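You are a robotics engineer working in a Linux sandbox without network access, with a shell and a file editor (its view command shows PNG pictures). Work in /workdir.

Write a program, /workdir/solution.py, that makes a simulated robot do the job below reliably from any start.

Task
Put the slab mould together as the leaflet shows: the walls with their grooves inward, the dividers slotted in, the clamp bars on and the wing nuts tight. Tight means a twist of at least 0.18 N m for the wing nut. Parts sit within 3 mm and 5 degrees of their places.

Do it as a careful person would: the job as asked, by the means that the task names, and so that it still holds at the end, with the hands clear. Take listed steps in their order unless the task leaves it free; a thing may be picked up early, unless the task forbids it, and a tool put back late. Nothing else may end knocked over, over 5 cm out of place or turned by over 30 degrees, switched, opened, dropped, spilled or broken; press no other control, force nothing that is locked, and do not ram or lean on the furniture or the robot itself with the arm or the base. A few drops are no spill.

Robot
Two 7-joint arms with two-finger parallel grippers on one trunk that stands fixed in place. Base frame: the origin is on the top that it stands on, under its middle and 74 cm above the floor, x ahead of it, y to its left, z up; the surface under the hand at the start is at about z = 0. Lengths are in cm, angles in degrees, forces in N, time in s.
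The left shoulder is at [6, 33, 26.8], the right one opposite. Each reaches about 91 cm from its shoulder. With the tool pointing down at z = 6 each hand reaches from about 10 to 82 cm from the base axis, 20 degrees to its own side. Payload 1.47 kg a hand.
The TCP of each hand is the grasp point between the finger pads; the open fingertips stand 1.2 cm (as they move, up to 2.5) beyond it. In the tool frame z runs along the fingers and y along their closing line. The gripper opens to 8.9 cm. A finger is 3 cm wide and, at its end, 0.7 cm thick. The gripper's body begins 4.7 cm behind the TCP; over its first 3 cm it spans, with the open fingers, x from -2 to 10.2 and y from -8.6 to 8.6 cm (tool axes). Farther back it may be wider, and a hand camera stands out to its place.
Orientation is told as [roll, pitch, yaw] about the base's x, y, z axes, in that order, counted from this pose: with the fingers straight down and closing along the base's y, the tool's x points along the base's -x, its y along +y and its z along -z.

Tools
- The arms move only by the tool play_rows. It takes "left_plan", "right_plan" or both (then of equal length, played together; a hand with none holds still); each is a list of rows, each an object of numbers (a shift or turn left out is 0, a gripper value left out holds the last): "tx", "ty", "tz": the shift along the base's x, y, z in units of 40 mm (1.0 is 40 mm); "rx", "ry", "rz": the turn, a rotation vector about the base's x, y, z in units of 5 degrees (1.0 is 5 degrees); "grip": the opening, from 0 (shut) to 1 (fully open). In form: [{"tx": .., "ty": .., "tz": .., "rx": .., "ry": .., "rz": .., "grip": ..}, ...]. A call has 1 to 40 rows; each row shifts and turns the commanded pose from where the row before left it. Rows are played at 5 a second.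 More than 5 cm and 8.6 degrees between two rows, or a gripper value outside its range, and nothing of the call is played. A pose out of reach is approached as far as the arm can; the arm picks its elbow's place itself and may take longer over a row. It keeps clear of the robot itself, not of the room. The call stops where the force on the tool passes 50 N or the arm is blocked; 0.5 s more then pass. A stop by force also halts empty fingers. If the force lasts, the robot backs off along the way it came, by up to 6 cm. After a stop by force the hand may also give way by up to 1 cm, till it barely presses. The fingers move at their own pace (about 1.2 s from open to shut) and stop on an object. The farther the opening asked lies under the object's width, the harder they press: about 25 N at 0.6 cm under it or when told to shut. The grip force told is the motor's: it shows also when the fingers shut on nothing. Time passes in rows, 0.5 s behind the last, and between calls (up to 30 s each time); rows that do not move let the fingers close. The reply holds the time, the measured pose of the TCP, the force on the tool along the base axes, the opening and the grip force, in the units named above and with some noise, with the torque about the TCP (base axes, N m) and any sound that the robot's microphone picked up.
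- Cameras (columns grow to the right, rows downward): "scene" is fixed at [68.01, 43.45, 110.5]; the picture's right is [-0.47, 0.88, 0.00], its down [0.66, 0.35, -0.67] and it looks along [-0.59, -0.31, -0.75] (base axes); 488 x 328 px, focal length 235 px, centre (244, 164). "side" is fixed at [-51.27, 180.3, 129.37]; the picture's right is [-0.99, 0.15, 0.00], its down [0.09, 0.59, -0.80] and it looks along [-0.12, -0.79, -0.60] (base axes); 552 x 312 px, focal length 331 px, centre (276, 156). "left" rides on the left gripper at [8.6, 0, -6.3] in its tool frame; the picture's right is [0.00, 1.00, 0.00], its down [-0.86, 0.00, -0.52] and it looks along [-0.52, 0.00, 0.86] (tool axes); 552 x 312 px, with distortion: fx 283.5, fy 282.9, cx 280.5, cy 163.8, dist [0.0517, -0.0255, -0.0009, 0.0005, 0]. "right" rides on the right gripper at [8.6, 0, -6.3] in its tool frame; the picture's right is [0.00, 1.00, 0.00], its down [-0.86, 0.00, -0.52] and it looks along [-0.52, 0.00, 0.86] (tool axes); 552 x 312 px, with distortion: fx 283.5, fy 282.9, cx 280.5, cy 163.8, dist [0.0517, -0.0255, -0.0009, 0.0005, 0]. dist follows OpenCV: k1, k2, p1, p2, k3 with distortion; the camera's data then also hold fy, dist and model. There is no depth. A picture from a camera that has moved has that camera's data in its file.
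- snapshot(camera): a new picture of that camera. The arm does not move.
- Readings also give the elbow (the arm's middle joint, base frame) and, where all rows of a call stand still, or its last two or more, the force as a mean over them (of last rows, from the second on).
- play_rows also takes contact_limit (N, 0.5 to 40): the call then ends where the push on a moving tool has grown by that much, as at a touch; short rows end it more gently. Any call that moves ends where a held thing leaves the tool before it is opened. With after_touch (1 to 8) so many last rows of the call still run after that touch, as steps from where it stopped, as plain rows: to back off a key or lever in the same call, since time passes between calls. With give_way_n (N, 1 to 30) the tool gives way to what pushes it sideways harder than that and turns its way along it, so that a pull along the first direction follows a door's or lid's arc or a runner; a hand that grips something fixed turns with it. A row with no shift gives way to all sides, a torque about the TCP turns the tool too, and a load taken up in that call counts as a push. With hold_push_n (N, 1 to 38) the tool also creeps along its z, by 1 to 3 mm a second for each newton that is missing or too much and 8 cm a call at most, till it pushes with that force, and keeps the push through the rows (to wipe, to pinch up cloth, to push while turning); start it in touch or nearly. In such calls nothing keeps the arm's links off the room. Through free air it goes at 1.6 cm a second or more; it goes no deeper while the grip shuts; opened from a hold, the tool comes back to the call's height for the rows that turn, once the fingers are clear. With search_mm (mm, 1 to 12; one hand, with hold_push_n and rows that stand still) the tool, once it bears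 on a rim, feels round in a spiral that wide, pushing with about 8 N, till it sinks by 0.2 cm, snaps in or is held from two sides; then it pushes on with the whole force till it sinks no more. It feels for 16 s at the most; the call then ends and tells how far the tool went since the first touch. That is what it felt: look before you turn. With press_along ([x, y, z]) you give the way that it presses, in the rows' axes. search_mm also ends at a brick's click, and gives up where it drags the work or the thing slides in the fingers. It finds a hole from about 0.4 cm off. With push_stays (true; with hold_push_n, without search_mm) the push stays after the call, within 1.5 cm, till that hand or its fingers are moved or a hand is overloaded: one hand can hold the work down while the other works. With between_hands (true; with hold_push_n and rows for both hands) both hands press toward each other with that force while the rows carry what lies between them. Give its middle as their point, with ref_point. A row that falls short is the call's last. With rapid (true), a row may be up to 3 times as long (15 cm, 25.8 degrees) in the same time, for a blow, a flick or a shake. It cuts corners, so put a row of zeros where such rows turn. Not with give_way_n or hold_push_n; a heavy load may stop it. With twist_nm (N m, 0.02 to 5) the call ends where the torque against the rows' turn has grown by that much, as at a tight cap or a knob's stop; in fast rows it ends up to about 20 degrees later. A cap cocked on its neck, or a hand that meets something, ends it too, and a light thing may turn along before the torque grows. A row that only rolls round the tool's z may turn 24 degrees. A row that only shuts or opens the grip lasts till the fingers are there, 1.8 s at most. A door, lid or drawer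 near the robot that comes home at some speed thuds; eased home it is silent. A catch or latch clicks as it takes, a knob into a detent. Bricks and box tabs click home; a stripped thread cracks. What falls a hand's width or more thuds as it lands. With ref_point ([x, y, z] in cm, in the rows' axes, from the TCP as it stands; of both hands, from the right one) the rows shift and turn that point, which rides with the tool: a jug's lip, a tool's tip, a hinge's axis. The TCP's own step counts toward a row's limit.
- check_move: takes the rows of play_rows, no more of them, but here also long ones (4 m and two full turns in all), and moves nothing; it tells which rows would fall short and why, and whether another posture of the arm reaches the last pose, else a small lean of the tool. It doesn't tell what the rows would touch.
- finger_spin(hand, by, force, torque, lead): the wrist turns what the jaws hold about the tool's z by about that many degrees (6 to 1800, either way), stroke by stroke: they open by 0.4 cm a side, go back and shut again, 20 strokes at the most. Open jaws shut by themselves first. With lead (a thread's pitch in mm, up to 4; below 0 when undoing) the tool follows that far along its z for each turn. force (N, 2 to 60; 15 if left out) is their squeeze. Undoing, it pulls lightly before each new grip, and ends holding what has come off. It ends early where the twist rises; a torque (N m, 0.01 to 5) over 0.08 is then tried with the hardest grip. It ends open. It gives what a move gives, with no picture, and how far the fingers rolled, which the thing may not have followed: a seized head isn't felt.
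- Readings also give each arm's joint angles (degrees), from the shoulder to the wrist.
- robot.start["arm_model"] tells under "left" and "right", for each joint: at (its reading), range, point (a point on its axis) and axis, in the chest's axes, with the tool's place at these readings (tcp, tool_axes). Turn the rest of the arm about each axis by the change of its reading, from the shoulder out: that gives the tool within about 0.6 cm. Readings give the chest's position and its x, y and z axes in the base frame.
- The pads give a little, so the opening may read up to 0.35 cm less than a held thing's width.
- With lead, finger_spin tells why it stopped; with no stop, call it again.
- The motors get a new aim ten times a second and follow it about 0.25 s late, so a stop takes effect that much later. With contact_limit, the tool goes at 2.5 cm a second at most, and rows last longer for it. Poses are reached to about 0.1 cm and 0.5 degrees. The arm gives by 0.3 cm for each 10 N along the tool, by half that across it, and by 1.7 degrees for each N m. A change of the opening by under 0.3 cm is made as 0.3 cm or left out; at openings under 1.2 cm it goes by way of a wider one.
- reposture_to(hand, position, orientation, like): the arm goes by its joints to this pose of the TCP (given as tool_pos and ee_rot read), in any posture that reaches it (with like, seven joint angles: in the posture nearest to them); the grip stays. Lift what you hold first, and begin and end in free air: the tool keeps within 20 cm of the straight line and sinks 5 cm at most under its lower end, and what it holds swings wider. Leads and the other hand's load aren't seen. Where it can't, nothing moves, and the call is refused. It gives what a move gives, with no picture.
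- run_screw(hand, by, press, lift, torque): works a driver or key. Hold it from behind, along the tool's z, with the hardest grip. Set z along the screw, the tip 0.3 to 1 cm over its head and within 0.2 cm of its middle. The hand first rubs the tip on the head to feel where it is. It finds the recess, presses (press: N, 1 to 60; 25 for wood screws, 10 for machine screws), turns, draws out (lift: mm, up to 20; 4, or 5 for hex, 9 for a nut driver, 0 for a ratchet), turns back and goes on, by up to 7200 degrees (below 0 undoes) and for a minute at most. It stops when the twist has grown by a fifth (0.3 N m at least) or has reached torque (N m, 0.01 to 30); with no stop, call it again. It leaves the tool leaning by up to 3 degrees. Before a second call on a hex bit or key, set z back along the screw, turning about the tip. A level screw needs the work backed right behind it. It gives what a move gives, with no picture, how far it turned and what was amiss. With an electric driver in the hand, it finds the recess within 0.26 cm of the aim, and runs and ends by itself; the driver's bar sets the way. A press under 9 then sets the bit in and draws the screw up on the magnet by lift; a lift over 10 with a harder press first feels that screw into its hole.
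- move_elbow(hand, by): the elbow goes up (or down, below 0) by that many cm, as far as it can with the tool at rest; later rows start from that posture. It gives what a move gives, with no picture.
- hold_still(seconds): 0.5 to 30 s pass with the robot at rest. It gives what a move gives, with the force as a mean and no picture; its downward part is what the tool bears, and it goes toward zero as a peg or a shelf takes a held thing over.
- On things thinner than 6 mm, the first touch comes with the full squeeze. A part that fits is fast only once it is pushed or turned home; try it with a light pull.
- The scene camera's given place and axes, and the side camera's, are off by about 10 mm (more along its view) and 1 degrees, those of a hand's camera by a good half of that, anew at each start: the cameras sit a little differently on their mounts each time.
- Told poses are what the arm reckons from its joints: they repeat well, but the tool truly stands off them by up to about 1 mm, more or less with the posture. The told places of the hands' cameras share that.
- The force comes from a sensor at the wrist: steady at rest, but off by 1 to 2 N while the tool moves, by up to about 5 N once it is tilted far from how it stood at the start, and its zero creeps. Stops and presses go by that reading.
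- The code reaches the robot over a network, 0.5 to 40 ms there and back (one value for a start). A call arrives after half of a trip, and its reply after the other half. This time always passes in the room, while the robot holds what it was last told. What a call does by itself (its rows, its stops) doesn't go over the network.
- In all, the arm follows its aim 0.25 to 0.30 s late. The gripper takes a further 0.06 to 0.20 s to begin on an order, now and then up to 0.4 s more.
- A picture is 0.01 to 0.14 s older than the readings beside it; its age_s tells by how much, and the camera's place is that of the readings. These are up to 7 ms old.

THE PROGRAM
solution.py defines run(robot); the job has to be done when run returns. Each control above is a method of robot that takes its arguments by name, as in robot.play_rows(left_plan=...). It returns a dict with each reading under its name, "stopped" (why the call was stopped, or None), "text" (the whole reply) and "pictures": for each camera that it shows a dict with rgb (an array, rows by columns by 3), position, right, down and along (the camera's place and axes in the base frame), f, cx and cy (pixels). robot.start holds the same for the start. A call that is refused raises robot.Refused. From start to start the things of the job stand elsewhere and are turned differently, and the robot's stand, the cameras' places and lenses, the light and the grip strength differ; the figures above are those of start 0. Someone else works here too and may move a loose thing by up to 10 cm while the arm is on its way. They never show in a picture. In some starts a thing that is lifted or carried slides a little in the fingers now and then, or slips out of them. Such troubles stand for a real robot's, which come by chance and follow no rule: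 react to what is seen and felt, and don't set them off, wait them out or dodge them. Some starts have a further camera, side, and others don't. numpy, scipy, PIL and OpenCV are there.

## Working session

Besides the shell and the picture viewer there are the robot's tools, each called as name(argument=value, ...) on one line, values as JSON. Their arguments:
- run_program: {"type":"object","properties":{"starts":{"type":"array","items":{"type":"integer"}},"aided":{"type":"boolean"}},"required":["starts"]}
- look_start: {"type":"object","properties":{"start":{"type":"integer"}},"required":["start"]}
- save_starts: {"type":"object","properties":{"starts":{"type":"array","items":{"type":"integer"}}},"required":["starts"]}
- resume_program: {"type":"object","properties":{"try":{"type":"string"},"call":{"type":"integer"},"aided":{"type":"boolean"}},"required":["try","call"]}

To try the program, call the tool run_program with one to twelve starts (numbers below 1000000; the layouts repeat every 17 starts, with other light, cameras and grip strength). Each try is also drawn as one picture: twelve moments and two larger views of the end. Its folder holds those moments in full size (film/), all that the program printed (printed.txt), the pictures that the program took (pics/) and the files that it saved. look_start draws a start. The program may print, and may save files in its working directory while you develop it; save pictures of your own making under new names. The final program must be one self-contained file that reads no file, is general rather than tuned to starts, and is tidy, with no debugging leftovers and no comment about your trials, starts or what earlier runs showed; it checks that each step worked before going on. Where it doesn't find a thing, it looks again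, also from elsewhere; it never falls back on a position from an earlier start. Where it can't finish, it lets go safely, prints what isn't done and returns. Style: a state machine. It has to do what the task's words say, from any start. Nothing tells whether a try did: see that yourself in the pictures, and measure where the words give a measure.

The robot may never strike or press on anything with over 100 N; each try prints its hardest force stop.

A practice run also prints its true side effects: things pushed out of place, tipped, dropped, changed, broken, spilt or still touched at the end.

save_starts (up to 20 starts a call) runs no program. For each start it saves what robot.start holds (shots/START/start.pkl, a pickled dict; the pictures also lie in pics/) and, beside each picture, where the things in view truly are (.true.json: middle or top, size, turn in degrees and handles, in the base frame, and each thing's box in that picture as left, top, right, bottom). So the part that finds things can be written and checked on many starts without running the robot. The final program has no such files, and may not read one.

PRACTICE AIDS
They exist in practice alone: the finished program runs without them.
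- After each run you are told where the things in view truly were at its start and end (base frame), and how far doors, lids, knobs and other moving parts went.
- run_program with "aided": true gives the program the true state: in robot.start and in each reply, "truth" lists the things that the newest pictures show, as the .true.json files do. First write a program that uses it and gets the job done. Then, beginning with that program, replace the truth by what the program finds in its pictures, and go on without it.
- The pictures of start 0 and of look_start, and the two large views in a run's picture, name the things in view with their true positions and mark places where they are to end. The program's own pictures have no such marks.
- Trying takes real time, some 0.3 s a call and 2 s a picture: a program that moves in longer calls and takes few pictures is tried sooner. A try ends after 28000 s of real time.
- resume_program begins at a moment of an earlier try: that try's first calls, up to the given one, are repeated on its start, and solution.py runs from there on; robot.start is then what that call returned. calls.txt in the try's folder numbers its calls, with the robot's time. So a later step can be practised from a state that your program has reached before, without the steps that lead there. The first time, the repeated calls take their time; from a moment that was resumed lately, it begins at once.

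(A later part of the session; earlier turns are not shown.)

```bash
cd /workdir && cat src/g_room.py src/ga_grips.py
```

```text
# ---------------------------------------------------------------- keeping clear

TRUNK = Boxes.column(0, 0, 5.6, 0, 5) + Boxes.column(0, 0, 5.0, 5, 16) + Boxes.column(0, 0, 2.5, 16, 100)
WRIST_MARGIN = 10.0
DETOUR = np.array([25, 20, 0, 25, 20, 25, 40])
LEVERS = np.array([0.8, 0.9, 0, 0.7, 0.4, 0.5, 0.3])  # cm that the hand moves for a degree of each joint


def descent(height, end):
    """Poses straight down from a height to a pose, without that."""
    return [end.at_height(z) for z in np.arange(height, end.p[2] + 0.1, -4.0)]


class Room:
    """What stands around the arms, and ways that keep clear of it."""

    def __init__(self, arms):
        self.arms = arms
        self.fixtures, self.other_work = Boxes(), Boxes()
        self.mould, self.loose, self.free_spots = None, [], []
        self.chance = np.random.default_rng(0)

    @property
    def things(self):
        return (self.mould.things if self.mould else []) + self.loose

    def other(self, arm):
        return self.arms[1 - self.arms.index(arm)]

    def obstacles(self, arm, without=(), other_arm=True):
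        """Everything that this arm could hit; the other arm may be left out if it is to be parked."""
        other = self.other(arm)
        boxes = BENCH + TRUNK + self.fixtures + self.other_work + joined(t.boxes for t in self.things if t not in without)
        boxes += other.pedestal + Boxes.column(*other.chain.shoulder[:2], 12.5, 17, 36)
        return boxes + other.boxes(1.5) if other_arm else boxes

    @staticmethod
    def clearance(arm, joints, hand_boxes, obstacles):
        hand = hand_boxes.placed(arm.chain.frames(joints)[0])
        return min(hand.distance(obstacles + arm.stem.grown(0.4)), arm.chain.links(joints).distance(obstacles) + 1.0)

    def gap(self, arm, pose, hand_boxes, obstacles, wrist_margin=WRIST_MARGIN):
        """Clearance of an arm with its tool at a pose; minus infinity where it can't get there."""
        joints = arm.chain.solve(pose)
        if joints is None or arm.chain.margin(joints) < wrist_margin:
            return -math.inf
        return self.clearance(arm, joints, hand_boxes, obstacles)

    def effort(self, arm, pose, opening, thing=None, approach=7):
        """How awkward it is to come down to a pose with the fingers open; infinite where it can't be done."""
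        hand, obstacles = gripper_boxes(opening, 0.7), self.obstacles(arm, [thing], other_arm=False)
        if any(self.gap(arm, via, hand, obstacles) < 0.1 for via in (pose, pose.raised(2.5))):
            return math.inf
        clearance = self.gap(arm, pose.backed(approach), hand, obstacles)
        if clearance < 0.5:
            return math.inf
        joints = arm.chain.solve(pose)
        return max(0, 30 - arm.chain.margin(joints)) / 6 + max(0, 3 - clearance) / 2 + abs(joints[3] - 120) / 60

    @staticmethod
    def within_reach(arm, pose):
        """The pose, drawn toward the shoulder if it would stretch the arm."""
        inward = unit((arm.chain.shoulder - pose.p) * [1, 1, 0])
        for pull in np.arange(0, 20, 1.5):
            joints = arm.chain.solve(pose.moved(pull * inward))
            if joints is not None and joints[3] > 36:
                return pose.moved(pull * inward)
        return pose

    @staticmethod
    def plain_routes(arm, goal):
        """Straight to the goal; or up, across and down, the lowest first."""
        start, chain = arm.pose, arm.chain
        arc = chain.arc(chain.solve(start, loosely=True), chain.solve(goal))
        shares = np.linspace(0, 1, len(arc) + 2)[1:-1]
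        chord = [Pose(start.p + share * (goal.p - start.p), via.R) for share, via in zip(shares, arc)]
        inward = [via.moved(12 * math.sin(math.pi * share) * unit((chain.shoulder - via.p) * [1, 1, 0]))
                  for share, via in zip(shares, arc)]
        yield [], chord, []
        for height, track in itertools.product(np.arange(max(start.p[2], goal.p[2]), 52, 4.0), (chord, arc, inward)):
            yield descent(height, start)[::-1], [via.at_height(height) for via in track], descent(height, goal)

    def winding_route(self, first, last, is_free):
        """Joint angles along a free way, or None: two trees of paths grow toward each other from its ends."""
        def branches(path, aim):
            count = math.ceil(np.linalg.norm((aim - path[-1]) * LEVERS) / 2.5)
            steps = list(itertools.takewhile(is_free, np.linspace(path[-1], aim, count + 1)[1:]))
            return [path + steps[:length] for length in range(len(steps) + 1)], len(steps) == count

        def grow(tree, aim):
            paths, arrived = branches(min(tree, key=lambda path: np.linalg.norm((aim - path[-1]) * LEVERS)), aim)
            tree += paths[1:]
            return paths[-1], arrived

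        trees = [[first]], [[last]]
        for attempt in range(300):
            side = attempt % 2
            around = first + self.chance.random() * (last - first)
            ours, _ = grow(trees[side], around + self.chance.normal(size=7) * DETOUR * min(1.3, 0.5 + attempt / 60))
            theirs, met = grow(trees[1 - side], ours[-1])
            if met:
                route = theirs + ours[-2::-1] if side else ours + theirs[-2::-1]
                for _ in range(25):
                    start, end = sorted(self.chance.integers(len(route), size=2))
                    paths, arrived = branches(route[:start + 1], route[end])
                    route = paths[-1] + route[end + 1:] if arrived else route
                return route[1:-1]
        return None

    def way(self, arm, goal):
        """Poses that lead safely to the goal, each with its clearance. After a balk, a winding way comes first."""
        obstacles, hand, chain = self.obstacles(arm), arm.hand_boxes, arm.chain
        first, last = chain.solve(arm.pose, loosely=True), chain.solve(goal)
        if first is None or last is None:
            raise Trouble(f"a pose is out of the {arm.hand} hand's reach")
        ends = [(end.p, self.clearance(arm, joints, hand, obstacles) - 0.3) for end, joints in ((arm.pose, first), (goal, last))]

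        def plain(need):
            for route in self.plain_routes(arm, goal):
                leasts = min(need, ends[0][1]), need, min(need, ends[1][1])
                vias = [(self.within_reach(arm, via), least) for stretch, least in zip(route, leasts) for via in stretch]
                if all(self.gap(arm, via, hand, obstacles, 2) >= least for via, least in vias):
                    joints = [first] + [chain.solve(via) for via, _ in vias] + [last]
                    if np.abs(np.diff(joints, axis=0)).max() < 45:
                        return joints[1:-1]
            return None

        def winding(need):
            def is_free(joints):
                point = chain.frames(joints)[0].p
                least = min(need, *(slack + 0.1 * np.linalg.norm(point - end) for end, slack in ends))
                return (chain.margin(joints) >= min(5, chain.margin(first), chain.margin(last))
                        and joints[5] >= min(20, first[5], last[5]) and self.clearance(arm, joints, hand, obstacles) >= least)
            return self.winding_route(first, last, is_free)

        for need, search in itertools.product((2.0, 0.8), (winding, plain) if arm.balked else (plain, winding)):
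            route = search(need)
            log('   way', arm.hand, search.__name__, need, route and len(route)) if search is winding or need < 2 else None
            if route is not None:
                return [(chain.frames(via)[0], self.clearance(arm, via, hand, obstacles)) for via in route] + [(goal, 0.0)]
        raise Trouble(f"no free way was found for the {arm.hand} hand")

    def go(self, arm, goal):
        """Moves along a free way, in legs between which the elbow is brought back."""
        way, leg = self.way(arm, goal), []
        arm.balked = True
        for via, gap in way:
            leg.append(via)
            if via is goal or len(leg) >= 7 and gap > 4:
                arm.follow(leg)
                if via is not goal:
                    arm.straighten()
                leg = []
        arm.balked = False

    def back_out(self, arm):
        """Feels a hand up and toward its own side of the room, after a move that went wrong."""
        if arm.pose.p[2] < 18:
            arm.feel((18 - arm.pose.p[2]) * Z, limit=10, step=0.5)
        if arm.balked:
            home = arm.chain.shoulder + 36 * unit((arm.pose.p - arm.chain.shoulder) * [1, 1, 0])
            arm.feel(6 * unit(home - arm.pose.p), limit=10, step=0.5)
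        arm.straighten()

    def park(self, arm):
        """Takes an arm out of the other's way, as far to its own side as the room allows."""
        side = np.sign(arm.chain.shoulder[1])
        hand, obstacles = arm.hand_boxes, self.obstacles(arm)
        for azimuth in side * np.array([85, 65, 45, 25, 5, -15, -30, -45]):
            for radius in (32, 26):
                goal = Pose(arm.chain.shoulder * [1, 1, 0] + radius * direction(azimuth) + 34 * Z,
                            tool_axes(azimuth + 180))
                if np.linalg.norm(goal.p - arm.pose.p) < 1:
                    return
                if self.gap(arm, goal, hand, obstacles) > 3:
                    with contextlib.suppress(Trouble):
                        return self.go(arm, goal)
        raise Trouble(f"no place was found to park the {arm.hand} arm")

    def view(self, arm):
        """A new picture of this arm's camera."""
        picture = arm.link.call("snapshot", camera=arm.hand)["pictures"][arm.hand]
        fingers = finger_boxes(arm.opening).grown(0.15).placed(arm.pose)
        return View(picture, arm.eye, TRUNK + self.other(arm).boxes() + arm.pedestal + fingers)

    def viewpoints(self, arm, point, distance, count, slants=(CAMERA_SLANT, 15, 45, 0, 55)):
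        """Up to so many safe poses from which the camera sees a point, spread round it."""
        hand = arm.hand_boxes
        obstacles = self.obstacles(arm, other_arm=False)
        screens = self.fixtures + TRUNK + arm.pedestal + self.other(arm).pedestal
        azimuth, poses = heading(point - arm.chain.shoulder), []
        for roll in range(20, 341, 20):
            for slant in slants:
                pose = looking_at(point, distance, azimuth + roll, slant)
                if (self.gap(arm, pose, hand, obstacles, 17) > 2.5
                        and not screens.hide(point[None], pose(CAMERA_AT))[0]):
                    poses.append(pose)
                    break
        picks = sorted({int((index + 0.5) * len(poses) / count) for index in range(count)})
        poses = [poses[index] for index in picks] if poses else []
        return poses if (arm.pose.yaw + 180 - azimuth) % 360 < 180 else poses[::-1]

    def views_from(self, arm, poses):
        """Pictures from those of the poses that can be reached."""
        views = []
        if poses:
            self.park(self.other(arm))
        for pose in poses:
            with contextlib.suppress(Trouble):
                self.go(arm, pose)
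                views.append(self.view(arm))
        return views


# ---------------------------------------------------------------- grips

class Grip:
    """A way to hold a part: the tool's pose in the part's frame, the width held and the opening before.

    A low grip needs the fingertips just above what the part lies on.
    """

    def __init__(self, pose, width, opening, cost, low=False, symmetry=Pose()):
        self.pose, self.width, self.opening, self.cost, self.low = pose, width, opening, cost, low
        self.symmetry = symmetry

    def mirrored(self, symmetry):
        return Grip(symmetry @ self.pose, self.width, self.opening, self.cost, self.low, symmetry)

    def fits(self, width):
        return max(self.width - 0.4, 0.15) < width < self.width + 0.35

    def leaves_room_for(self, other):
        """Whether a second hand can hold the part at the same time, and come and go."""
        if self.pose.R[:, 2] @ other.pose.R[:, 2] < -0.75:
            return False
        ours, theirs = (joined(gripper_boxes(grip.opening).placed(grip.pose.backed(back)) for back in (0, 4))
                        for grip in (self, other))
        return ours.distance(theirs) > 0.45


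def side_grips(kind, quarters, offsets, leans):
    """Grips from the long sides of a part, off its middle toward the camera, with the tool's pitch and roll."""
    grips = []
    for quarter, yaw, offset, (pitch, roll) in itertools.product(quarters, (0, 180), offsets, leans):
        width, height = (kind.height, kind.width) if quarter % 180 else (kind.width, kind.height)
        opening, R = width + (1.0 if roll else 1.5), tool_axes(yaw, pitch, roll)
        lowest = min(0.2, height / 4) + 1.5 * abs(R[2, 0]) + (opening / 2 + 0.7) * abs(R[2, 1])
        if lowest < 0.85 * height:
            tip = (max(height - 2.7, lowest) - height / 2) * Z - offset * direction(yaw)
            pose = Pose(kind.middle, spin(quarter * X)) @ Pose(tip, R).backed(finger_reach(width))
            cost = abs(pitch) / 8 + (pitch < 0) + abs(roll) / 3 + abs(offset - offsets[0]) / 3
            grips.append(Grip(pose, width, opening, cost, low=height < 1 or roll != 0))
    return grips


def nut_grips(nut, twists, pitches, offsets):
    """Grips from above on a nut as it lies; without a twist the fingers close on the ends of its wings.

    Leaning fingers take it with their low corners, and then hold the hub better than the wings.
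    """
    corners, hub, grips = nut.pose(NUT_PIECES.reshape(-1, 3)), nut.pose(0.7 * Z), []
    for twist, pitch, offset in itertools.product(twists, pitches, offsets):
        yaw = nut.pose.yaw + 90 + twist
        across, R = (corners - hub) @ direction(yaw + 90), tool_axes(yaw, pitch)
        shift = (offset - np.clip(0.035 * pitch, -1.15, 1.15)) * direction(yaw)
        shift += (across.max() + across.min()) / 2 * direction(yaw + 90)
        tip = Pose(hub + shift, R).at_height(max(corners[:, 2].min(), -0.1) + 0.12 + 1.5 * abs(R[2, 0]))
        cost = abs(offset) / 2 + (pitch / 16) ** 2 * (1.5 if abs(wrap(twist, 180)) < 35 else 1)
        width = np.ptp(across)
        grips.append(Grip(nut.pose.inv() @ tip.backed(finger_reach(width)), width, width + 1.0, cost, low=True))
    return grips


SEATING_GRIPS = {kind: side_grips(kind, [0], offsets, [(pitch, 0) for pitch in (0, 12, -12, 24)]) for kind, offsets in (
    (LONG_WALL, (1.6, 4.0)), (SHORT_WALL, (1.5, 4.0)), (TWO_SLOT, (1.5, 4.0)), (ONE_SLOT, (2.4, 4.5)), (BAR, (4.6, 7.0)))}
SEATING_GRIPS[NUT] = [Grip(Pose(1.3 * Z, TOOL_DOWN).backed(finger_reach(NUT.width)), NUT.width, 1.5, 0.0)]
RAIL_GRIPS = [Grip(Pose((0, side * RAIL_AT, PLATE_TOP + 0.2), tool_axes(yaw)).backed(finger_reach(RAIL_WIDTH)),
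                   RAIL_WIDTH, RAIL_WIDTH + 0.65, 0.0) for side in (1, -1) for yaw in (0, 180)]


def passing_grips(kind, leans):
    """Grips from all sides and all along a part, for a hand that only passes it on."""
    far = kind.length / 2 - 2.2
    return side_grips(kind, range(0, 360, 90), (3.5, far, 0, -3.5, -far), leans)


# ---------------------------------------------------------------- planning

SLIDE = 4.0


class Hold:
    """One hand's share in moving a part. The hand that seats it has a place, and the turn that the part gets there."""

    def __init__(self, arm, grip, cost, place=None, turn=0):
        self.arm, self.grip, self.cost, self.place, self.turn = arm, grip, cost, place, turn

    def mirrored(self, symmetry):
        return Hold(self.arm, self.grip.mirrored(symmetry), self.cost, self.place, self.turn)


class Plan:
    """How a part gets to its place: the holds, and its poses where two hands meet.

    A plan with a spot only lays the part down again, with the tool at that pose.
    """

    def __init__(self, thing, holds, meetings=(), spot=None):
        self.thing, self.holds, self.meetings, self.spot = thing, list(holds), list(meetings), spot


def cheapest_first(holds):
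    return sorted((hold for hold in holds if hold.cost < math.inf), key=lambda hold: hold.cost)


class Planner:
    """Chooses hands and grips."""

    def __init__(self, room):
        self.room = room
        self.failed_picks = []

    def pick_cost(self, arm, grip, thing):
        pose = thing.pose @ grip.pose
        if pose.R[2, 2] > -0.5:
            return math.inf
        failures = sum(np.linalg.norm(pose.p - other.p) < 1.2 and (pose.R * other.R).sum() > 2.9 for other in self.failed_picks)
        return grip.cost + 3 * failures + 6 * (1 + pose.R[2, 2]) + self.room.effort(arm, pose, grip.opening, thing)

    def picks(self, thing, grips):
        return cheapest_first(Hold(arm, grip, self.pick_cost(arm, grip, thing)) for arm in self.room.arms for grip in grips)

    def puts(self, places, thing=None):
        """All the holds with which a part can be seated in one of the places."""
        @functools.cache
        def effort(arm, grip, place, turn):
            opening, approach = (STROKE_OPENING, STROKE_LIFT) if place.kind is NUT else (grip.opening, 7)
            return self.room.effort(arm, self.room.mould.target(place, turn) @ grip.pose, opening, thing, approach)

        return cheapest_first(
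            Hold(arm, grip, grip.cost + max(effort(arm, grip, place, (turn + more) % 360) for more in place.sweep), place, turn)
            for arm in self.room.arms for place in places for grip in SEATING_GRIPS[place.kind] for turn in place.turns)

    def plan(self, places, things):
        """The simplest plan that brings one of the things to one of the places, or None."""
        puts = self.puts(places)
        direct = []
        for thing in things:
            thing.relabel()
            for pick in self.picks(thing, SEATING_GRIPS[thing.kind]):
                direct += [(pick.cost + put.cost - pick.grip.cost, Plan(thing, [put])) for put in puts
                           if put.arm is pick.arm and put.grip is pick.grip]
        if direct:
            return min(direct, key=lambda each: each[0])[1]
        ways = (self.pass_nut, self.set_aside) if places[0].kind is NUT else (self.pass_once, self.pass_twice)
        return next(filter(None, (way(thing, puts) for way in ways for thing in things)), None)

    def relay(self, thing, chains, tries=12):
        """A plan for the cheapest chain of holds whose hands can meet."""
        chains = (chain for chain in sorted(chains, key=lambda chain: sum(hold.cost for hold in chain))
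                  if all(giver.grip.leaves_room_for(taker.grip) for giver, taker in zip(chain, chain[1:])))
        meeting = functools.cache(lambda giver, taker: self.meeting(thing, giver, taker))
        for chain in itertools.islice(chains, tries):
            if all(meeting(*pair) for pair in zip(chain, chain[1:])):
                return Plan(thing, chain, [meeting(*pair) for pair in zip(chain, chain[1:])])
        return None

    @staticmethod
    def takers(puts):
        """For each hand and grip its best put, on every side of the part that is alike."""
        best = {(put.arm, put.grip): put for put in puts[::-1]}
        return [put.mirrored(symmetry) for put in best.values() for symmetry in put.place.kind.symmetries]

    def any_picks(self, thing):
        leans = [(0, 0), (24, 0), (-24, 0), (0, 12), (0, -12), (0, 18), (0, -18)]
        return self.picks(thing, passing_grips(thing.kind, leans))[:16]

    def pass_once(self, thing, puts, picks=None):
        pairs = itertools.product(self.any_picks(thing) if picks is None else picks, self.takers(puts))
        return self.relay(thing, [(pick, put) for pick, put in pairs if pick.arm is not put.arm])

    def pass_twice(self, thing, puts):
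        between = [Hold(arm, grip, grip.cost) for arm in self.room.arms for grip in passing_grips(thing.kind, [(0, 0)])]
        chains = []
        for pick in self.any_picks(thing)[:6]:
            seconds = [hold for hold in between if hold.arm is not pick.arm and pick.grip.leaves_room_for(hold.grip)]
            chains += [(pick, second, put) for second in seconds for put in self.takers(puts)
                       if put.arm is pick.arm and put.grip.cost < 2]
        return self.relay(thing, chains, 24)

    def pass_nut(self, nut, puts):
        return self.pass_once(nut, puts, self.picks(nut, nut_grips(nut, (0, 180), (0, 12, -12), (0, 0.5, -0.5, 0.9, -0.9))))

    def set_aside(self, nut, _):
        """A plan that takes a nut however it can be had, and lays it where either hand can take it from all sides."""
        grips = nut_grips(nut, range(0, 360, 15), (0, 14, -14, 23, -23, 30, -30, 38, -36, 46), (0, 0.5, -0.5))
        picks = self.picks(nut, grips)
        options = []
        for spot in self.room.free_spots if picks else []:
            poses = [Pose(spot + 0.1 * Z, tool_axes(yaw)).backed(finger_reach(0)) for yaw in range(0, 360, 30)]
            efforts = {arm: np.array([self.room.effort(arm, pose, 5.0, nut) for pose in poses]) for arm in self.room.arms}
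            worst = sum(min(9, each.reshape(2, -1).min(0).max()) for each in efforts.values())
            options += [(worst + effort, pose) for effort, pose in zip(efforts[picks[0].arm], poses)]
        cost, pose = min(options, key=lambda each: each[0], default=(math.inf, None))
        return Plan(nut, picks[:1], spot=pose) if cost < math.inf else None

    def best_slide(self):
        """The shift of the empty base that leaves the fewest places out of both hands' reach."""
        base, best = self.room.mould.base, (math.inf, None)
        start, around = base.pose, self.room.fixtures + joined(thing.boxes for thing in self.room.loose)
        for way in np.zeros(3), Y, -Y, X, -X:
            base.pose = start @ Pose(SLIDE * way)
            if best[0] > 0 and (not way.any() or base.boxes.distance(around) > 0.5):
                count = sum(not self.puts([place]) for place in self.room.mould.places)
                best = min(best, (count, base.pose.p - start.p), key=lambda each: each[0])
        base.pose = start
        return best[1]

    def meeting(self, thing, giver, taker):
        """A pose of a part in which both hands can hold it, low and not over the mould; None if there is none."""
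        wrists = [hold.grip.pose(-20 * Z) for hold in (giver, taker)]
        up = -unit(giver.grip.pose.R[:, 2] + taker.grip.pose.R[:, 2])
        side = unit(np.cross(up, wrists[0] - wrists[1]))
        upright = Pose((giver.grip.pose.p + taker.grip.pose.p) / 2, np.c_[np.cross(side, up), side, up]).inv()
        facing = heading(giver.arm.chain.shoulder - taker.arm.chain.shoulder)
        mould = self.room.mould.base.pose.p

        def awkwardness(option):
            x, y, z, swing = option
            over_mould = max(0, 21 - math.hypot(x - mould[0], y - mould[1]))
            return z / 8 + abs(swing) / 60 + over_mould / 4 + np.linalg.norm((x, y) - thing.middle[:2]) / 40

        @functools.cache
        def clear(arm):
            return self.room.obstacles(arm, [thing], other_arm=False)

        options = itertools.product((24, 32, 40), range(-28, 29, 8), (11, 17, 25), (0, 25, -25, 50, -50, 80, -80))
        for x, y, z, swing in sorted(options, key=awkwardness):
            pose = flat(x, y, z, facing + swing) @ upright
            if thing.kind.boxes.placed(pose).distance(clear(giver.arm)) < 3:
                continue
            bodies = []
            for hold in (giver, taker):
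                tool, hand = pose @ hold.grip.pose, gripper_boxes(hold.grip.opening)
                if any(self.room.gap(hold.arm, via, hand, clear(hold.arm), 17) < 2.5 for via in (tool, tool.backed(7))):
                    break
                bodies.append((hold.arm.chain.links(hold.arm.chain.solve(tool)), hand.placed(tool)))
            else:
                (links, hand), (other_links, other_hand) = bodies
                if min(links.distance(other_links + other_hand), hand.distance(other_links)) > 2:
                    return pose
        return None
```

```bash
cd /workdir && cat src/f_find.py src/f_nuts.py src/f_strays.py; cat devlog.py stop.py exp5.py
```

```text
# ---------------------------------------------------------------- finding things

def warmth(colours):
    return (colours[..., 0] - colours[..., 2]) / (colours[..., 0] + colours[..., 2] + 10)


def not_brown(colours):
    return -np.clip(warmth(colours), 0, 0.4)


def paleness(colours):
    high, low = colours.max(-1), colours.min(-1)
    return np.clip(low / (high + 5), 0.55, 0.85) + 0.1 * np.log(low + 20)


def tinted(tint):
    return lambda colours: np.log(np.maximum(colours @ tint.astype(np.float32), 0) + 25)


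class TopView:
    """A feature of the pictures, gathered on a level plane."""

    def __init__(self, views, feature, frame, halves, step, hiding=Boxes()):
        self.frame, self.step = frame, step
        self.counts = np.round(np.array(halves) / step).astype(int)
        xs, ys = (np.arange(-count, count + 1) * step for count in self.counts)
        points = frame(np.stack(np.meshgrid(xs, ys, [0.0]), -1)[:, :, 0])
        total, self.weight = np.zeros((2, len(ys), len(xs)), np.float32)
        for view in views:
            pixels = view.project(points)
            rays = view.pose.p - points
            trust = sample(view.free_mask(hiding), pixels) * (30 * rays[..., 2] / (rays * rays).sum(-1)) ** 2
            total += trust * sample(feature(view.colours()), pixels)
            self.weight += trust
        known = self.weight > 0.01
        self.values = total / np.maximum(self.weight, 1e-6)
        self.values[~known] = np.median(self.values[known]) if known.any() else 0

    def place(self, column, line):
        return self.frame(np.r_[(np.array([column, line]) - self.counts) * self.step, 0])

    def search(self, pairs, angles, count, apart=2.0):
        """Best places for a pattern of patches (x, y, length, width): in each pair the first outshines the second."""
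        side = int(np.hypot(*self.counts)) + 1
        border = int(max(max(abs(x), abs(y)) for pair in pairs for x, y, _, _ in pair) / self.step) + 1
        inner, found = 2 * side + 1, []
        for angle in angles:
            turn = spin(angle * Z)[:2, :2]
            warp = np.c_[turn, self.counts - turn @ np.full(2, side + border)]
            turned = cv2.warpAffine(self.values, warp, (inner + 2 * border,) * 2, borderMode=cv2.BORDER_REPLICATE,
                                    flags=cv2.INTER_LINEAR | cv2.WARP_INVERSE_MAP)
            means = {size: cv2.blur(turned, tuple(2 * int(extent / self.step / 2) + 1 for extent in size))
                     for size in {patch[2:] for pair in pairs for patch in pair}}

            def mean(patch):
                left, top = (border + round(at / self.step) for at in patch[:2])
                return means[patch[2:]][top:top + inner, left:left + inner]

            steps = [mean(bright) - mean(dark) for bright, dark in pairs]
            score = 0.75 * functools.reduce(cv2.min, steps) + 0.25 / len(steps) * sum(steps)
            for _ in range(count):
                _, best, _, at = cv2.minMaxLoc(score)
                cv2.circle(score, at, round(apart / self.step), -9.0, -1)
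                centre = self.place(*warp @ np.r_[np.add(at, border), 1])
                found.append((best, Pose(centre, self.frame.R @ spin(angle * Z))))
        best_apart = []
        for score, pose in sorted(found, key=lambda each: -each[0]):
            if all(np.linalg.norm(pose.p - other.p) > apart for _, other in best_apart):
                best_apart.append((score, pose))
                if len(best_apart) == count:
                    break
        return best_apart


def strip_pattern(length, width):
    """A strip that outshines its sides, third by third, and what lies beyond its ends."""
    third, core, flank = length / 3, 0.7 * width, 0.5
    pairs = [((x * third, 0, third, core), (x * third, side * (width / 2 + 0.45), third, flank))
             for x in (-1, 0, 1) for side in (-1, 1)]
    return pairs + [((end * (length / 2 - 0.7), 0, 0.8, core), (end * (length / 2 + 0.7), 0, 0.8, core))
                    for end in (-1, 1)]


def find_base(views):
    """The base, roughly and up to a quarter turn: a pale square within a brown frame."""
    pairs = [((7 * x, 7 * y) + size, (10.3 * x, 10.3 * y) + size)
             for x, y, size in ((1, 0, (2, 13)), (-1, 0, (2, 13)), (0, 1, (13, 2)), (0, -1, (13, 2)))]
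    plan = TopView(views, not_brown, flat(30, 0, FLOOR_TOP), (70, 100), 0.4)
    score, pose = plan.search(pairs, np.arange(0, 90, 3), 1)[0]
    return pose.at_height(0) if score > 0.12 else None


def find_leaflet(views, base):
    """The middle of the leaflet's foot, with y pointing away from the reader."""
    pairs = [((x, 1.2, 13, 1.2), (x, -0.9, 13, 0.8)) for x in (-13.5, 0, 13.5)]
    pairs += [((end * 19, 1.5, 2.4, 2), (end * 23.5, 0.5, 2.4, 2)) for end in (-1, 1)]
    plan = TopView(views, paleness, base, (40, 40), 0.4)
    score, pose = plan.search(pairs, np.arange(0, 360, 1.5), 1)[0]
    return pose if score > 0.05 else None


def leaflet_boxes(foot, left=-22.5, right=22.5):
    """A leaning leaflet with its stand."""
    sheet = Boxes.spanning((left, right, 0, 8, 0, 30)).placed(Pose(R=spin(-26.8 * X)))
    return (sheet + Boxes.spanning((left, right, 12, 20, 0, 27))).placed(foot)


def wall_boxes(foot):
    """The room's wall behind the leaflet, and its window sill."""
    return Boxes.spanning((-200, 200, 17.5, 40, 0, 150), (-200, 200, 8.5, 20, 29, 37)).placed(foot)


def white_balance(views, base, eye):
    """Learns a camera's colour cast from the mould's white floor."""
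    grid = np.linspace(-6, 6, 9)
    points = base(np.stack(np.meshgrid(grid, grid, [FLOOR_TOP]), -1).reshape(-1, 3))
    seen = [np.zeros((0, 3))]
    for view in views:
        if view.eye is eye:
            pixels = view.project(points)[None]
            seen.append(sample(view.rgb, pixels)[sample(view.free_mask(), pixels) > 0.99])
    seen = np.vstack(seen)
    seen = seen[(seen.max(1) < 250) & (seen.min(1) > 60)]
    if len(seen) > 20:
        eye.balance = np.median(seen.mean(1, keepdims=True) / seen, 0).astype(np.float32)


def notch_evidence(views, thing, scenery):
    """How clearly the grooves or slots show that a part would have on its upper side."""
    gaps = thing.outline.gaps
    if not len(gaps):
        return 0.13
    feature = tinted(thing.outline.tint[0])
    blockers = joined(other.boxes for other in scenery if other is not thing)
    points = thing.pose(np.r_[gaps, gaps + 1.2 * X, gaps - 1.2 * X])
    total = weight = 0.0
    for view in views:
        pixels = view.project(points)
        usable = view.within(pixels) & ~(blockers + view.robot_boxes).hide(points, view.pose.p)
        usable = usable.reshape(3, -1).all(0)
        if usable.any():
            values = sample(feature(view.colours(0.3)), pixels[None]).reshape(3, -1)
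            trust = np.linalg.norm(thing.pose.p - view.pose.p) ** -4
            total += trust * (values[1:].mean(0) - values[0])[usable].sum()
            weight += trust * usable.sum()
    return total / weight if weight else 0.0


def right_way_round(views, thing, kinds, axes, scenery):
    """Of the parts that have a thing's shape, half turned or not, the one whose notches show best."""
    poses = [thing.pose] + [thing.pose @ Pose().turned(180 * axis, thing.kind.middle) for axis in axes]
    options = [Thing(kind, pose) for kind in kinds for pose in poses]
    log('    notches', [round(notch_evidence(views, option, scenery), 2) for option in options])
    return max(options, key=lambda option: notch_evidence(views, option, scenery))


LOOSE = (1.0, 1.0, 0.3, 0.3, 1.0, 4.0)


def find_standing(views, kinds, frame, halves, scenery, count):
    """Parts of like shape that stand upright on a level frame."""
    kind, found = kinds[0], []
    plan = TopView(views, tinted(kind.outlines[0].tint[0]), frame.raised(kind.height), halves, 0.15)
    for score, pose in plan.search(strip_pattern(kind.length, kind.width), np.arange(0, 180, 1.5), count):
        thing = Thing(kind, pose.raised(-kind.height))
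        group = Group([thing], LOOSE)
        fit(views, [group], scenery, reaches=FINE)
        log('  standing', kind.name, '%.2f %.2f' % (score, group.quality), thing.pose.p, round(thing.pose.yaw, 1))
        apart = joined(other.boxes for other in scenery).distance(thing.boxes) > -0.1
        if score > 0.15 and group.found and apart:
            found.append(right_way_round(views, thing, kinds, [Z], scenery))
    return found


class Holder:
    """The holder of a row of parts: a plate with pegs, which begins by the rim's width before the first part."""

    def __init__(self, parts, bench, width, rim):
        first = min(parts, key=lambda part: abs(bench.local(part.pose.p)[0]))
        frame = flat(*first.pose.p, heading(first.pose.R[:, 0] * np.sign(first.pose.R[:, 0] @ bench.R[:, 1])))
        away = -np.sign(frame.local(bench.p)[1])
        near, far = -rim * away, (width - rim) * away
        self.boxes = Boxes.spanning((-17, 11, near, far, -HOLDER_TOP, -0.1)).placed(frame)
        for part in parts:
            half = part.kind.width / 2 + 0.65
            self.boxes += Boxes.spanning(*[(x - 0.75, x + 0.75, -half, half, 0, 1.1) for x in (-5.5, 5.5)]).placed(part.pose)
        self.free_spots = list(frame([(x, y, 0) for x in (-11.5, 0) for y in np.linspace(near, far, 5)[1:-1]]))
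        self.beyond = Boxes.spanning((-22, 16, far + 3.5 * away, far + 60 * away, -HOLDER_TOP, 5.4)).placed(frame)


# ---------------------------------------------------------------- finding wing nuts

def goldness(colours):
    red, green, blue = np.moveaxis(colours, -1, 0)
    return np.clip(((np.minimum(red, green) - blue) / (np.maximum(red, green) + 8) - 0.2) / 0.2, 0, 1)


def nearest_views(views, point, blockers, count):
    """The nearest views that show a point."""
    showing = [view for view in views if view.within(view.project(point), 10)
               and not (blockers + view.robot_boxes).hide(point[None], view.pose.p)[0]]
    return sorted(showing, key=lambda view: np.linalg.norm(point - view.pose.p))[:count]


class NutSight:
    """The brass-coloured patches around a point in some views, to be compared with a wing nut's silhouette."""

    SIDE, PITCH = 40, 0.17

    def __init__(self, views, point, blockers):
        self.views = nearest_views(views, point, blockers, 6)
        grid = np.stack(np.meshgrid(*[np.arange(self.SIDE) - (self.SIDE - 1) / 2] * 2), -1)
        self.frames, gold, trust = [], [], []
        for view in self.views:
            distance = view.pose.local(point)[2]
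            centre, scale = view.project(point), self.PITCH * view.focal[0] / distance
            pixels = centre + scale * grid
            self.frames.append((centre, scale))
            gold.append(sample(goldness(view.colours(0.4)), pixels))
            glare = cv2.dilate((view.rgb[..., :2].min(2) > 235) * np.float32(1), np.ones((3, 3)))
            clear = (0.3 * view.free_mask() + 0.7 * view.free_mask(blockers)) * (1 - glare)
            trust.append(sample(clear, pixels) * min(1, 25 / distance))
        self.gold, self.trust = np.array(gold), np.array(trust)

    def silhouettes(self, pose):
        images = np.zeros((len(self.views), 3 * self.SIDE, 3 * self.SIDE), np.float32)
        corners = pose(NUT_PIECES)
        for image, view, (centre, scale) in zip(images, self.views, self.frames):
            for piece in ((view.project(corners) - centre) / scale + self.SIDE / 2) * 3 - 0.5:
                cv2.fillConvexPoly(image, cv2.convexHull((16 * piece).round().astype(np.int32)), 1.0, shift=4)
        return np.array([cv2.resize(image, None, fx=1 / 3, fy=1 / 3, interpolation=cv2.INTER_AREA) for image in images])

    def weighed(self, images, blur):
        return np.ravel([cv2.GaussianBlur(image, (0, 0), blur) for image in images * self.trust])

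    def misfit(self, pose, blur):
        return self.weighed(self.silhouettes(pose) - self.gold, blur)

    def quality(self, pose):
        """Overlap of the silhouettes and the brass colour in and around them."""
        shapes = self.silhouettes(pose)
        near = np.array([cv2.dilate(shape, np.ones((9, 9))) for shape in shapes]) * self.trust
        return float((np.minimum(shapes, self.gold) * near).sum() / max((np.maximum(shapes, self.gold) * near).sum(), 1))

    def without_rims(self, rates, pose, blur):
        """Takes out of the rates what a soft picture could mimic: it makes the brass look thinner."""
        rims = np.array([shape - cv2.erode(shape, None) for shape in self.silhouettes(pose)])
        for alone in np.eye(len(rims), dtype=np.float32):
            rim = self.weighed(rims * alone[:, None, None], blur)
            rates = rates - np.outer(rim, rim @ rates) / (rim @ rim + 1e-3)
        return rates

    def adjust(self, start, doubt, frame=None, blurs=(3, 2, 1.2, 0.8, 0.8, 0.8)):
        """The nut's pose that fits best near a start; the doubt holds 3 shifts and 3 turns in a frame."""
        probes, total = np.array([0.08] * 3 + [4.0] * 3), np.zeros(6)
        frame = frame or flat(*start(NUT.middle), start.yaw)

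        def posed(step):
            return frame @ Pose(step[:3], spin(step[3:])) @ frame.inv() @ start

        for blur in blurs:
            misfit = self.misfit(posed(total), blur)
            rates = np.array([self.misfit(posed(total + probe), blur) - misfit for probe in np.diag(probes)]).T / probes
            if blur < 1:
                rates = self.without_rims(rates, posed(total), blur)
            stiffness = np.maximum(doubt, 1e-3) ** -2 / blur
            total -= np.linalg.solve(rates.T @ rates + np.diag(stiffness), rates.T @ misfit + stiffness * total)
        return posed(total)

    def locate(self, point, height_doubt=1.0):
        """The nut near a point, however it lies, and how well it fits."""
        def resting(middle, yaw, tilt):
            return Pose(middle, spin(yaw * Z) @ spin(tilt * X)).backed(NUT.height / 2)

        point = self.adjust(resting(point, 0, 115), (1, 1, height_doubt, 0, 0, 0), blurs=(5, 4, 4))(NUT.middle)
        starts = [resting(point, yaw, tilt) for tilt in (115, 0) for yaw in range(0, 360, 20)]
        starts = sorted(starts, key=lambda pose: np.linalg.norm(self.misfit(pose, 1.5)))[:5]
        pose = max((self.adjust(start, (1, 1, height_doubt, 12, 12, 30)) for start in starts), key=self.quality)
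        return self.quality(pose), Thing(NUT, pose)


def find_nuts(views, frame, halves, heights, scenery):
    """Wing nuts that are not yet among the scenery, the plainest first."""
    blockers = joined(thing.boxes for thing in scenery)
    peaks, found = [], []
    for height in heights:
        plan = TopView(views, goldness, frame.at_height(height), halves, 0.25, blockers.above(height))
        blobs = cv2.GaussianBlur(plan.values, (0, 0), 3) - cv2.GaussianBlur(plan.values, (0, 0), 10)
        for _ in range(10):
            _, best, _, at = cv2.minMaxLoc(blobs)
            cv2.circle(blobs, at, 9, 0.0, -1)
            peaks.append((best, plan.place(*at)))

    def is_new(point):
        return all(np.linalg.norm(nut.middle - point) > 2.2 for nut in found + list(scenery) if nut.kind is NUT)

    for strength, point in sorted(peaks, key=lambda each: -each[0])[:12]:
        if strength > 0.12 and is_new(point):
            sight = NutSight(views, point, blockers)
            if len(sight.views) >= 2:
                quality, nut = sight.locate(point)
                log('   nut? %.2f q %.2f' % (strength, quality), point, nut.middle, len(sight.views))
                if quality > 0.55 and is_new(nut.middle) and blockers.distance(nut.boxes) > -0.5:
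                    nut.views = sight.views
                    found.append(nut)
    return found


# ---------------------------------------------------------------- finding parts that have fallen or been moved

def anneal(score, start, spread, rounds=12, count=300):
    """The best pose near a start by a narrowing random search; the spread holds 3 shifts and 3 turns."""
    chance = np.random.default_rng(0)
    mean, root = np.zeros(6), np.diag(np.array(spread, float))
    for _ in range(rounds):
        steps = mean + chance.standard_normal((count, 6)) @ root.T
        steps[0] = mean
        turns = Rotation.from_rotvec(steps[:, 3:], degrees=True).as_matrix()
        scores = score(start(steps[:, :3]), start.R @ turns)
        elite = steps[np.argsort(-scores)[:count // 10]]
        root = np.linalg.cholesky(0.7 * np.cov(elite.T) + 0.3 * root @ root.T + 1e-8 * np.eye(6))
        mean = elite.mean(0)
    return scores.max(), start @ Pose(mean[:3], spin(mean[3:]))


def face_scorer(views, kind, width, depth, blur):
    """Scores poses of a part's middle by how much its upper face, so wide, outshines what lies around it."""
    feature, inset = tinted(kind.outlines[0].tint[0]), min(2 * blur, width / 2)
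    images = [cv2.GaussianBlur(feature(view.colours()), (0, 0), 6 * blur) for view in views]
    masks = [view.free_mask() for view in views]
    edge = [(x, side * width / 2, 0, side) for x in np.linspace(-0.45, 0.45, 9) * kind.length for side in (1, -1)]
    edge += [(side * kind.length / 2, y * width, side, 0) for y in (-0.25, 0, 0.25) for side in (1, -1)]
    edge, outward = (np.c_[half, np.zeros(len(edge))] for half in np.hsplit(np.array(edge), 2))
    probes = np.r_[edge - inset * outward, edge + 2 * blur * outward] + depth / 2 * Z

    def score(centres, axes):
        points = centres[:, None] + probes @ axes.transpose(0, 2, 1)
        total = weight = 0.0
        for view, image, mask in zip(views, images, masks):
            pixels = view.project(points)
            inside, outside = np.hsplit(sample(image, pixels), 2)
            free = np.minimum(*np.hsplit(sample(mask, pixels), 2))
            total, weight = total + free * np.tanh((inside - outside) / 0.3), weight + free
        return (total / (weight + 1)).mean(1)
    return score


ANYHOW = (1.0, 1.0, 1.0, 15.0, 6.0, 4.0)


def find_stray(views, kind, point, radius, scenery):
    """A part near a point that is not yet among the scenery, however it lies; None if there is none."""
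    blockers = joined(thing.boxes for thing in scenery)
    feature, trials = tinted(kind.outlines[0].tint[0]), []
    plans = [TopView(views, feature, flat(*point[:2], height), (radius + 12,) * 2, 0.2) for height in np.arange(1, 13, 1.6)]
    for quarter, width, depth in ((0, kind.width, kind.height), (90, kind.height, kind.width)):
        seeds = [seed for plan in plans
                 for seed in plan.search(strip_pattern(kind.length, 0.85 * width), np.arange(0, 180, 3), 4)]
        seeds = [pose.backed(depth / 2) for _, pose in sorted(seeds, key=lambda seed: -seed[0])]
        seeds = [pose for pose in seeds if all(np.linalg.norm((pose.p - thing.middle)[:2]) > 1 for thing in scenery[1:])]
        rough, fine = (face_scorer(views, kind, width, depth, blur) for blur in (0.4, 0.2))
        for seed in seeds[:10]:
            _, pose = anneal(rough, seed, (1.0, 0.6, 1.0, 20 if width > 2 else 3, 7, 3), 7, 200)
            score, pose = anneal(fine, pose, (0.3, 0.2, 0.3, 8 if width > 2 else 3, 2, 1), 6, 150)
            trials.append((score, (pose @ Pose(R=spin(quarter * X))).backed(kind.height / 2)))
    found = []
    for score, pose in sorted(trials, key=lambda trial: -trial[0])[:6]:
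        thing = Thing(kind, pose)
        fit(views, [Group([thing], ANYHOW, pose.backed(-kind.height / 2))], scenery)
        thing = right_way_round(views, thing, [kind], [X, Y, Z], scenery)
        group = Group([thing], ANYHOW, thing.pose.backed(-kind.height / 2))
        fit(views, [group], scenery, reaches=FINE)
        overlap = -(blockers + BENCH).distance(thing.boxes)
        log('   stray %.2f q %.2f %.2f overlap %.2f' % (score, group.quality, group.ends_quality, overlap), thing.middle, thing.pose.R[2], group.spread)
        if group.found and overlap < 0.35:
            thing.views = views
            found.append((score + group.quality, thing))
    return max(found, key=lambda each: each[0])[1] if found else None


# ---------------------------------------------------------------- following a part whose pose is nearly known

def refit(thing, views, doubt, frame, scenery=()):
    """Moves a part to where the views show it, by the doubt in a frame; tells whether they do."""
    others = [other for other in scenery if other is not thing]
    if thing.kind is NUT:
        sight = NutSight(views, thing.middle, joined(other.boxes for other in others))
        if not sight.views:
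            return False
        pose = sight.adjust(thing.pose, doubt, frame)
        found = sight.quality(pose) > 0.5
        log('   refit nut q %.2f' % sight.quality(pose), len(sight.views), thing.pose.gap(pose))
    else:
        group = Group([Thing(thing.kind, thing.pose)], doubt, frame)
        fit(views, [group], others)
        pose, found = group.things[0].pose, group.found
        log('   refit q %.2f %.2f' % (group.quality, group.ends_quality), group.seen, group.total, group.spread)
    if found:
        thing.pose = pose
    return found


def relocate(thing, view, scenery):
    """Takes a close view of a resting part into account; tells whether the part is still there."""
    if thing.kind is NUT:
        sight = NutSight([view] + thing.views, thing.middle, joined(t.boxes for t in scenery if t is not thing))
        if len(sight.views) > 1:
            before, thing.pose = thing.pose, sight.locate(thing.middle, 0.3)[1].pose
            thing.relabel(before.R)
    return refit(thing, [view], (1, 1, 0.03, 0, 0, 3), thing.stance, scenery)


# ================= dev only
import pickle, time
np.set_printoptions(precision=3,suppress=True,linewidth=200)
OUT=open('out.txt','w')
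def log(*a): print(*a,file=OUT,flush=True)
def st(tag,a): log(tag,a.hand,a.pose.p,a.read('ee_rot'),a.read('joint angles'),'F',a.read('contact_force'),'T',a.read('wrist_torque'),'w',a.opening,a.read('grasp_force'))
SHOTS=[]; TAG=['']
_view=Room.view
def _v(self,arm):
    v=_view(self,arm); r=arm.link.reading
    SHOTS.append(dict(hand=arm.hand,tag=TAG[0],picture=r['pictures'][arm.hand],reading={k:x for k,x in r.items() if k not in('pictures','text')})); v.number=len(SHOTS)-1
    return v
Room.view=_v
_ti=Trouble.__init__
def _t(self,*a): log('   TROUBLE',*a); Exception.__init__(self,*a)
Trouble.__init__=_t
_rep=Arm.reposture
def _r(self,goal): log('   reposture',self.hand,self.read('joint angles')); _rep(self,goal)
Arm.reposture=_r
def dump(robot): pickle.dump(dict(shots=SHOTS,start={k:v for k,v in robot.start.items() if k!='pictures'}),open('shots.pkl','wb'))
_arr=Arm.follow
def _a(self,path,step=3.0):
    j=self.read('joint angles'); goal=path[-1]
    try: _arr(self,path,step)
    except Trouble:
        log('     from',j,'goal',goal.p,self.chain.solve(goal,True)); st('     at',self); log('     ',said(self.link.reading['text'])); raise
Arm.follow=_a
import io, base64, zlib
CALLS=[0]
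_call=Link.call
def _c(self,name,**k):
    r=_call(self,name,**k); CALLS[0]+=1; return r
Link.call=_c
def _named():
    d={k:v for k,v in globals().items() if isinstance(v,(type,Kind)) and getattr(v,'__module__','')==Kind.__module__}
    return d
class _P(pickle.Pickler):
    def persistent_id(s,o):
        if isinstance(o,Link): return 'link'
        if isinstance(o,View): return 'view'
        return s.names.get(id(o))
def save_state(job,state):
    f=io.BytesIO(); p=_P(f); p.names={id(v):k for k,v in _named().items()}; job.reading={k:x for k,x in job.arms[0].link.reading.items() if k not in('pictures','text','truth')}; p.dump((job,state.__name__))
    STATES[CALLS[0]]=base64.b64encode(zlib.compress(f.getvalue())).decode()
STATES={}
def load_state(robot,text):
    link=Link(robot)
    class U(pickle.Unpickler):
        def persistent_load(s,k): return link if k=='link' else None if k=='view' else globals()[k]
    job,name=U(io.BytesIO(zlib.decompress(base64.b64decode(text)))).load()
    job.views=[]
    return job,getattr(job,name)
def dump(robot):
    pickle.dump(dict(shots=SHOTS,start={k:v for k,v in robot.start.items() if k!='pictures'}),open('shots.pkl','wb'))
    pickle.dump(STATES,open('states.pkl','wb'))
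RESUME=None
JOB=[None]
def STOP(job,state): return False
_ls=load_state
def load_state(robot,text):
    job,state=_ls(robot,text)
    for t in job.room.things+([job.plan.thing] if job.plan else []): t.views=[v for v in t.views if v]
    upgrade(job)
    return job,state
def said(t): return ' | '.join(l for l in t.split('\n') if not l.startswith(('left_','right_','chest','clock')) and 'joints allow' not in l)[:400]

def upgrade(job):
    room=job.room
    room.__dict__.setdefault('chance',np.random.default_rng(0))
    for a in job.arms: a.__dict__.setdefault('balked',False); c=functools.partial(Boxes.column,*a.chain.shoulder[:2]); a.stem=c(6.4,0,1.5)+c(5,0,33)
    m=room.mould
    if m:
        m.__dict__.setdefault('untried',[m.steps[-1][c] for c in (0,3,1,2)]*2)
        for p in m.places: p.home=THREAD_TOP if p.kind is NUT else p.pose.p[2]
    if 'other_work' not in room.__dict__:
        f=room.fixtures; foot=Pose(f.centres[2],f.axes[2])@Pose((0,-29.75,-75))
        room.fixtures=leaflet_boxes(foot)+wall_boxes(foot)+Boxes(f.centres[3:],f.axes[3:],f.halves[3:]); room.other_work=leaflet_boxes(foot,36,120)
        parts=[t for t in room.loose if t.kind in (ONE_SLOT,TWO_SLOT)]
        if parts: room.other_work+=Holder(parts,job.bench,21.5,1.75).beyond

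_T0=time.time()
def STOP(job,state): return time.time()-_T0>3600 or job.all_setbacks>12

def run(robot):
    if RESUME: CALLS[0]=RESUME[0]; job,state=load_state(robot,RESUME[1])
    else: job=Job(robot); state=job.look_around
    t0=time.time(); JOB[0]=job
    try:
        while state:
            save_state(job,state)
            TAG[0]=state.__name__; log('==',state.__name__,'call',CALLS[0],'real',round(time.time()-t0),'clock',job.arms[0].link.reading['clock'],'shot',len(SHOTS))
            if STOP(job,state): break
            try: state=state()
            except Trouble as trouble: state=job.setback(state,trouble)
        log('end',round(time.time()-t0),len(SHOTS),'setbacks',job.all_setbacks)
    except Exception:
        import traceback; log(traceback.format_exc()); print(traceback.format_exc())
    finally: dump(robot)
```

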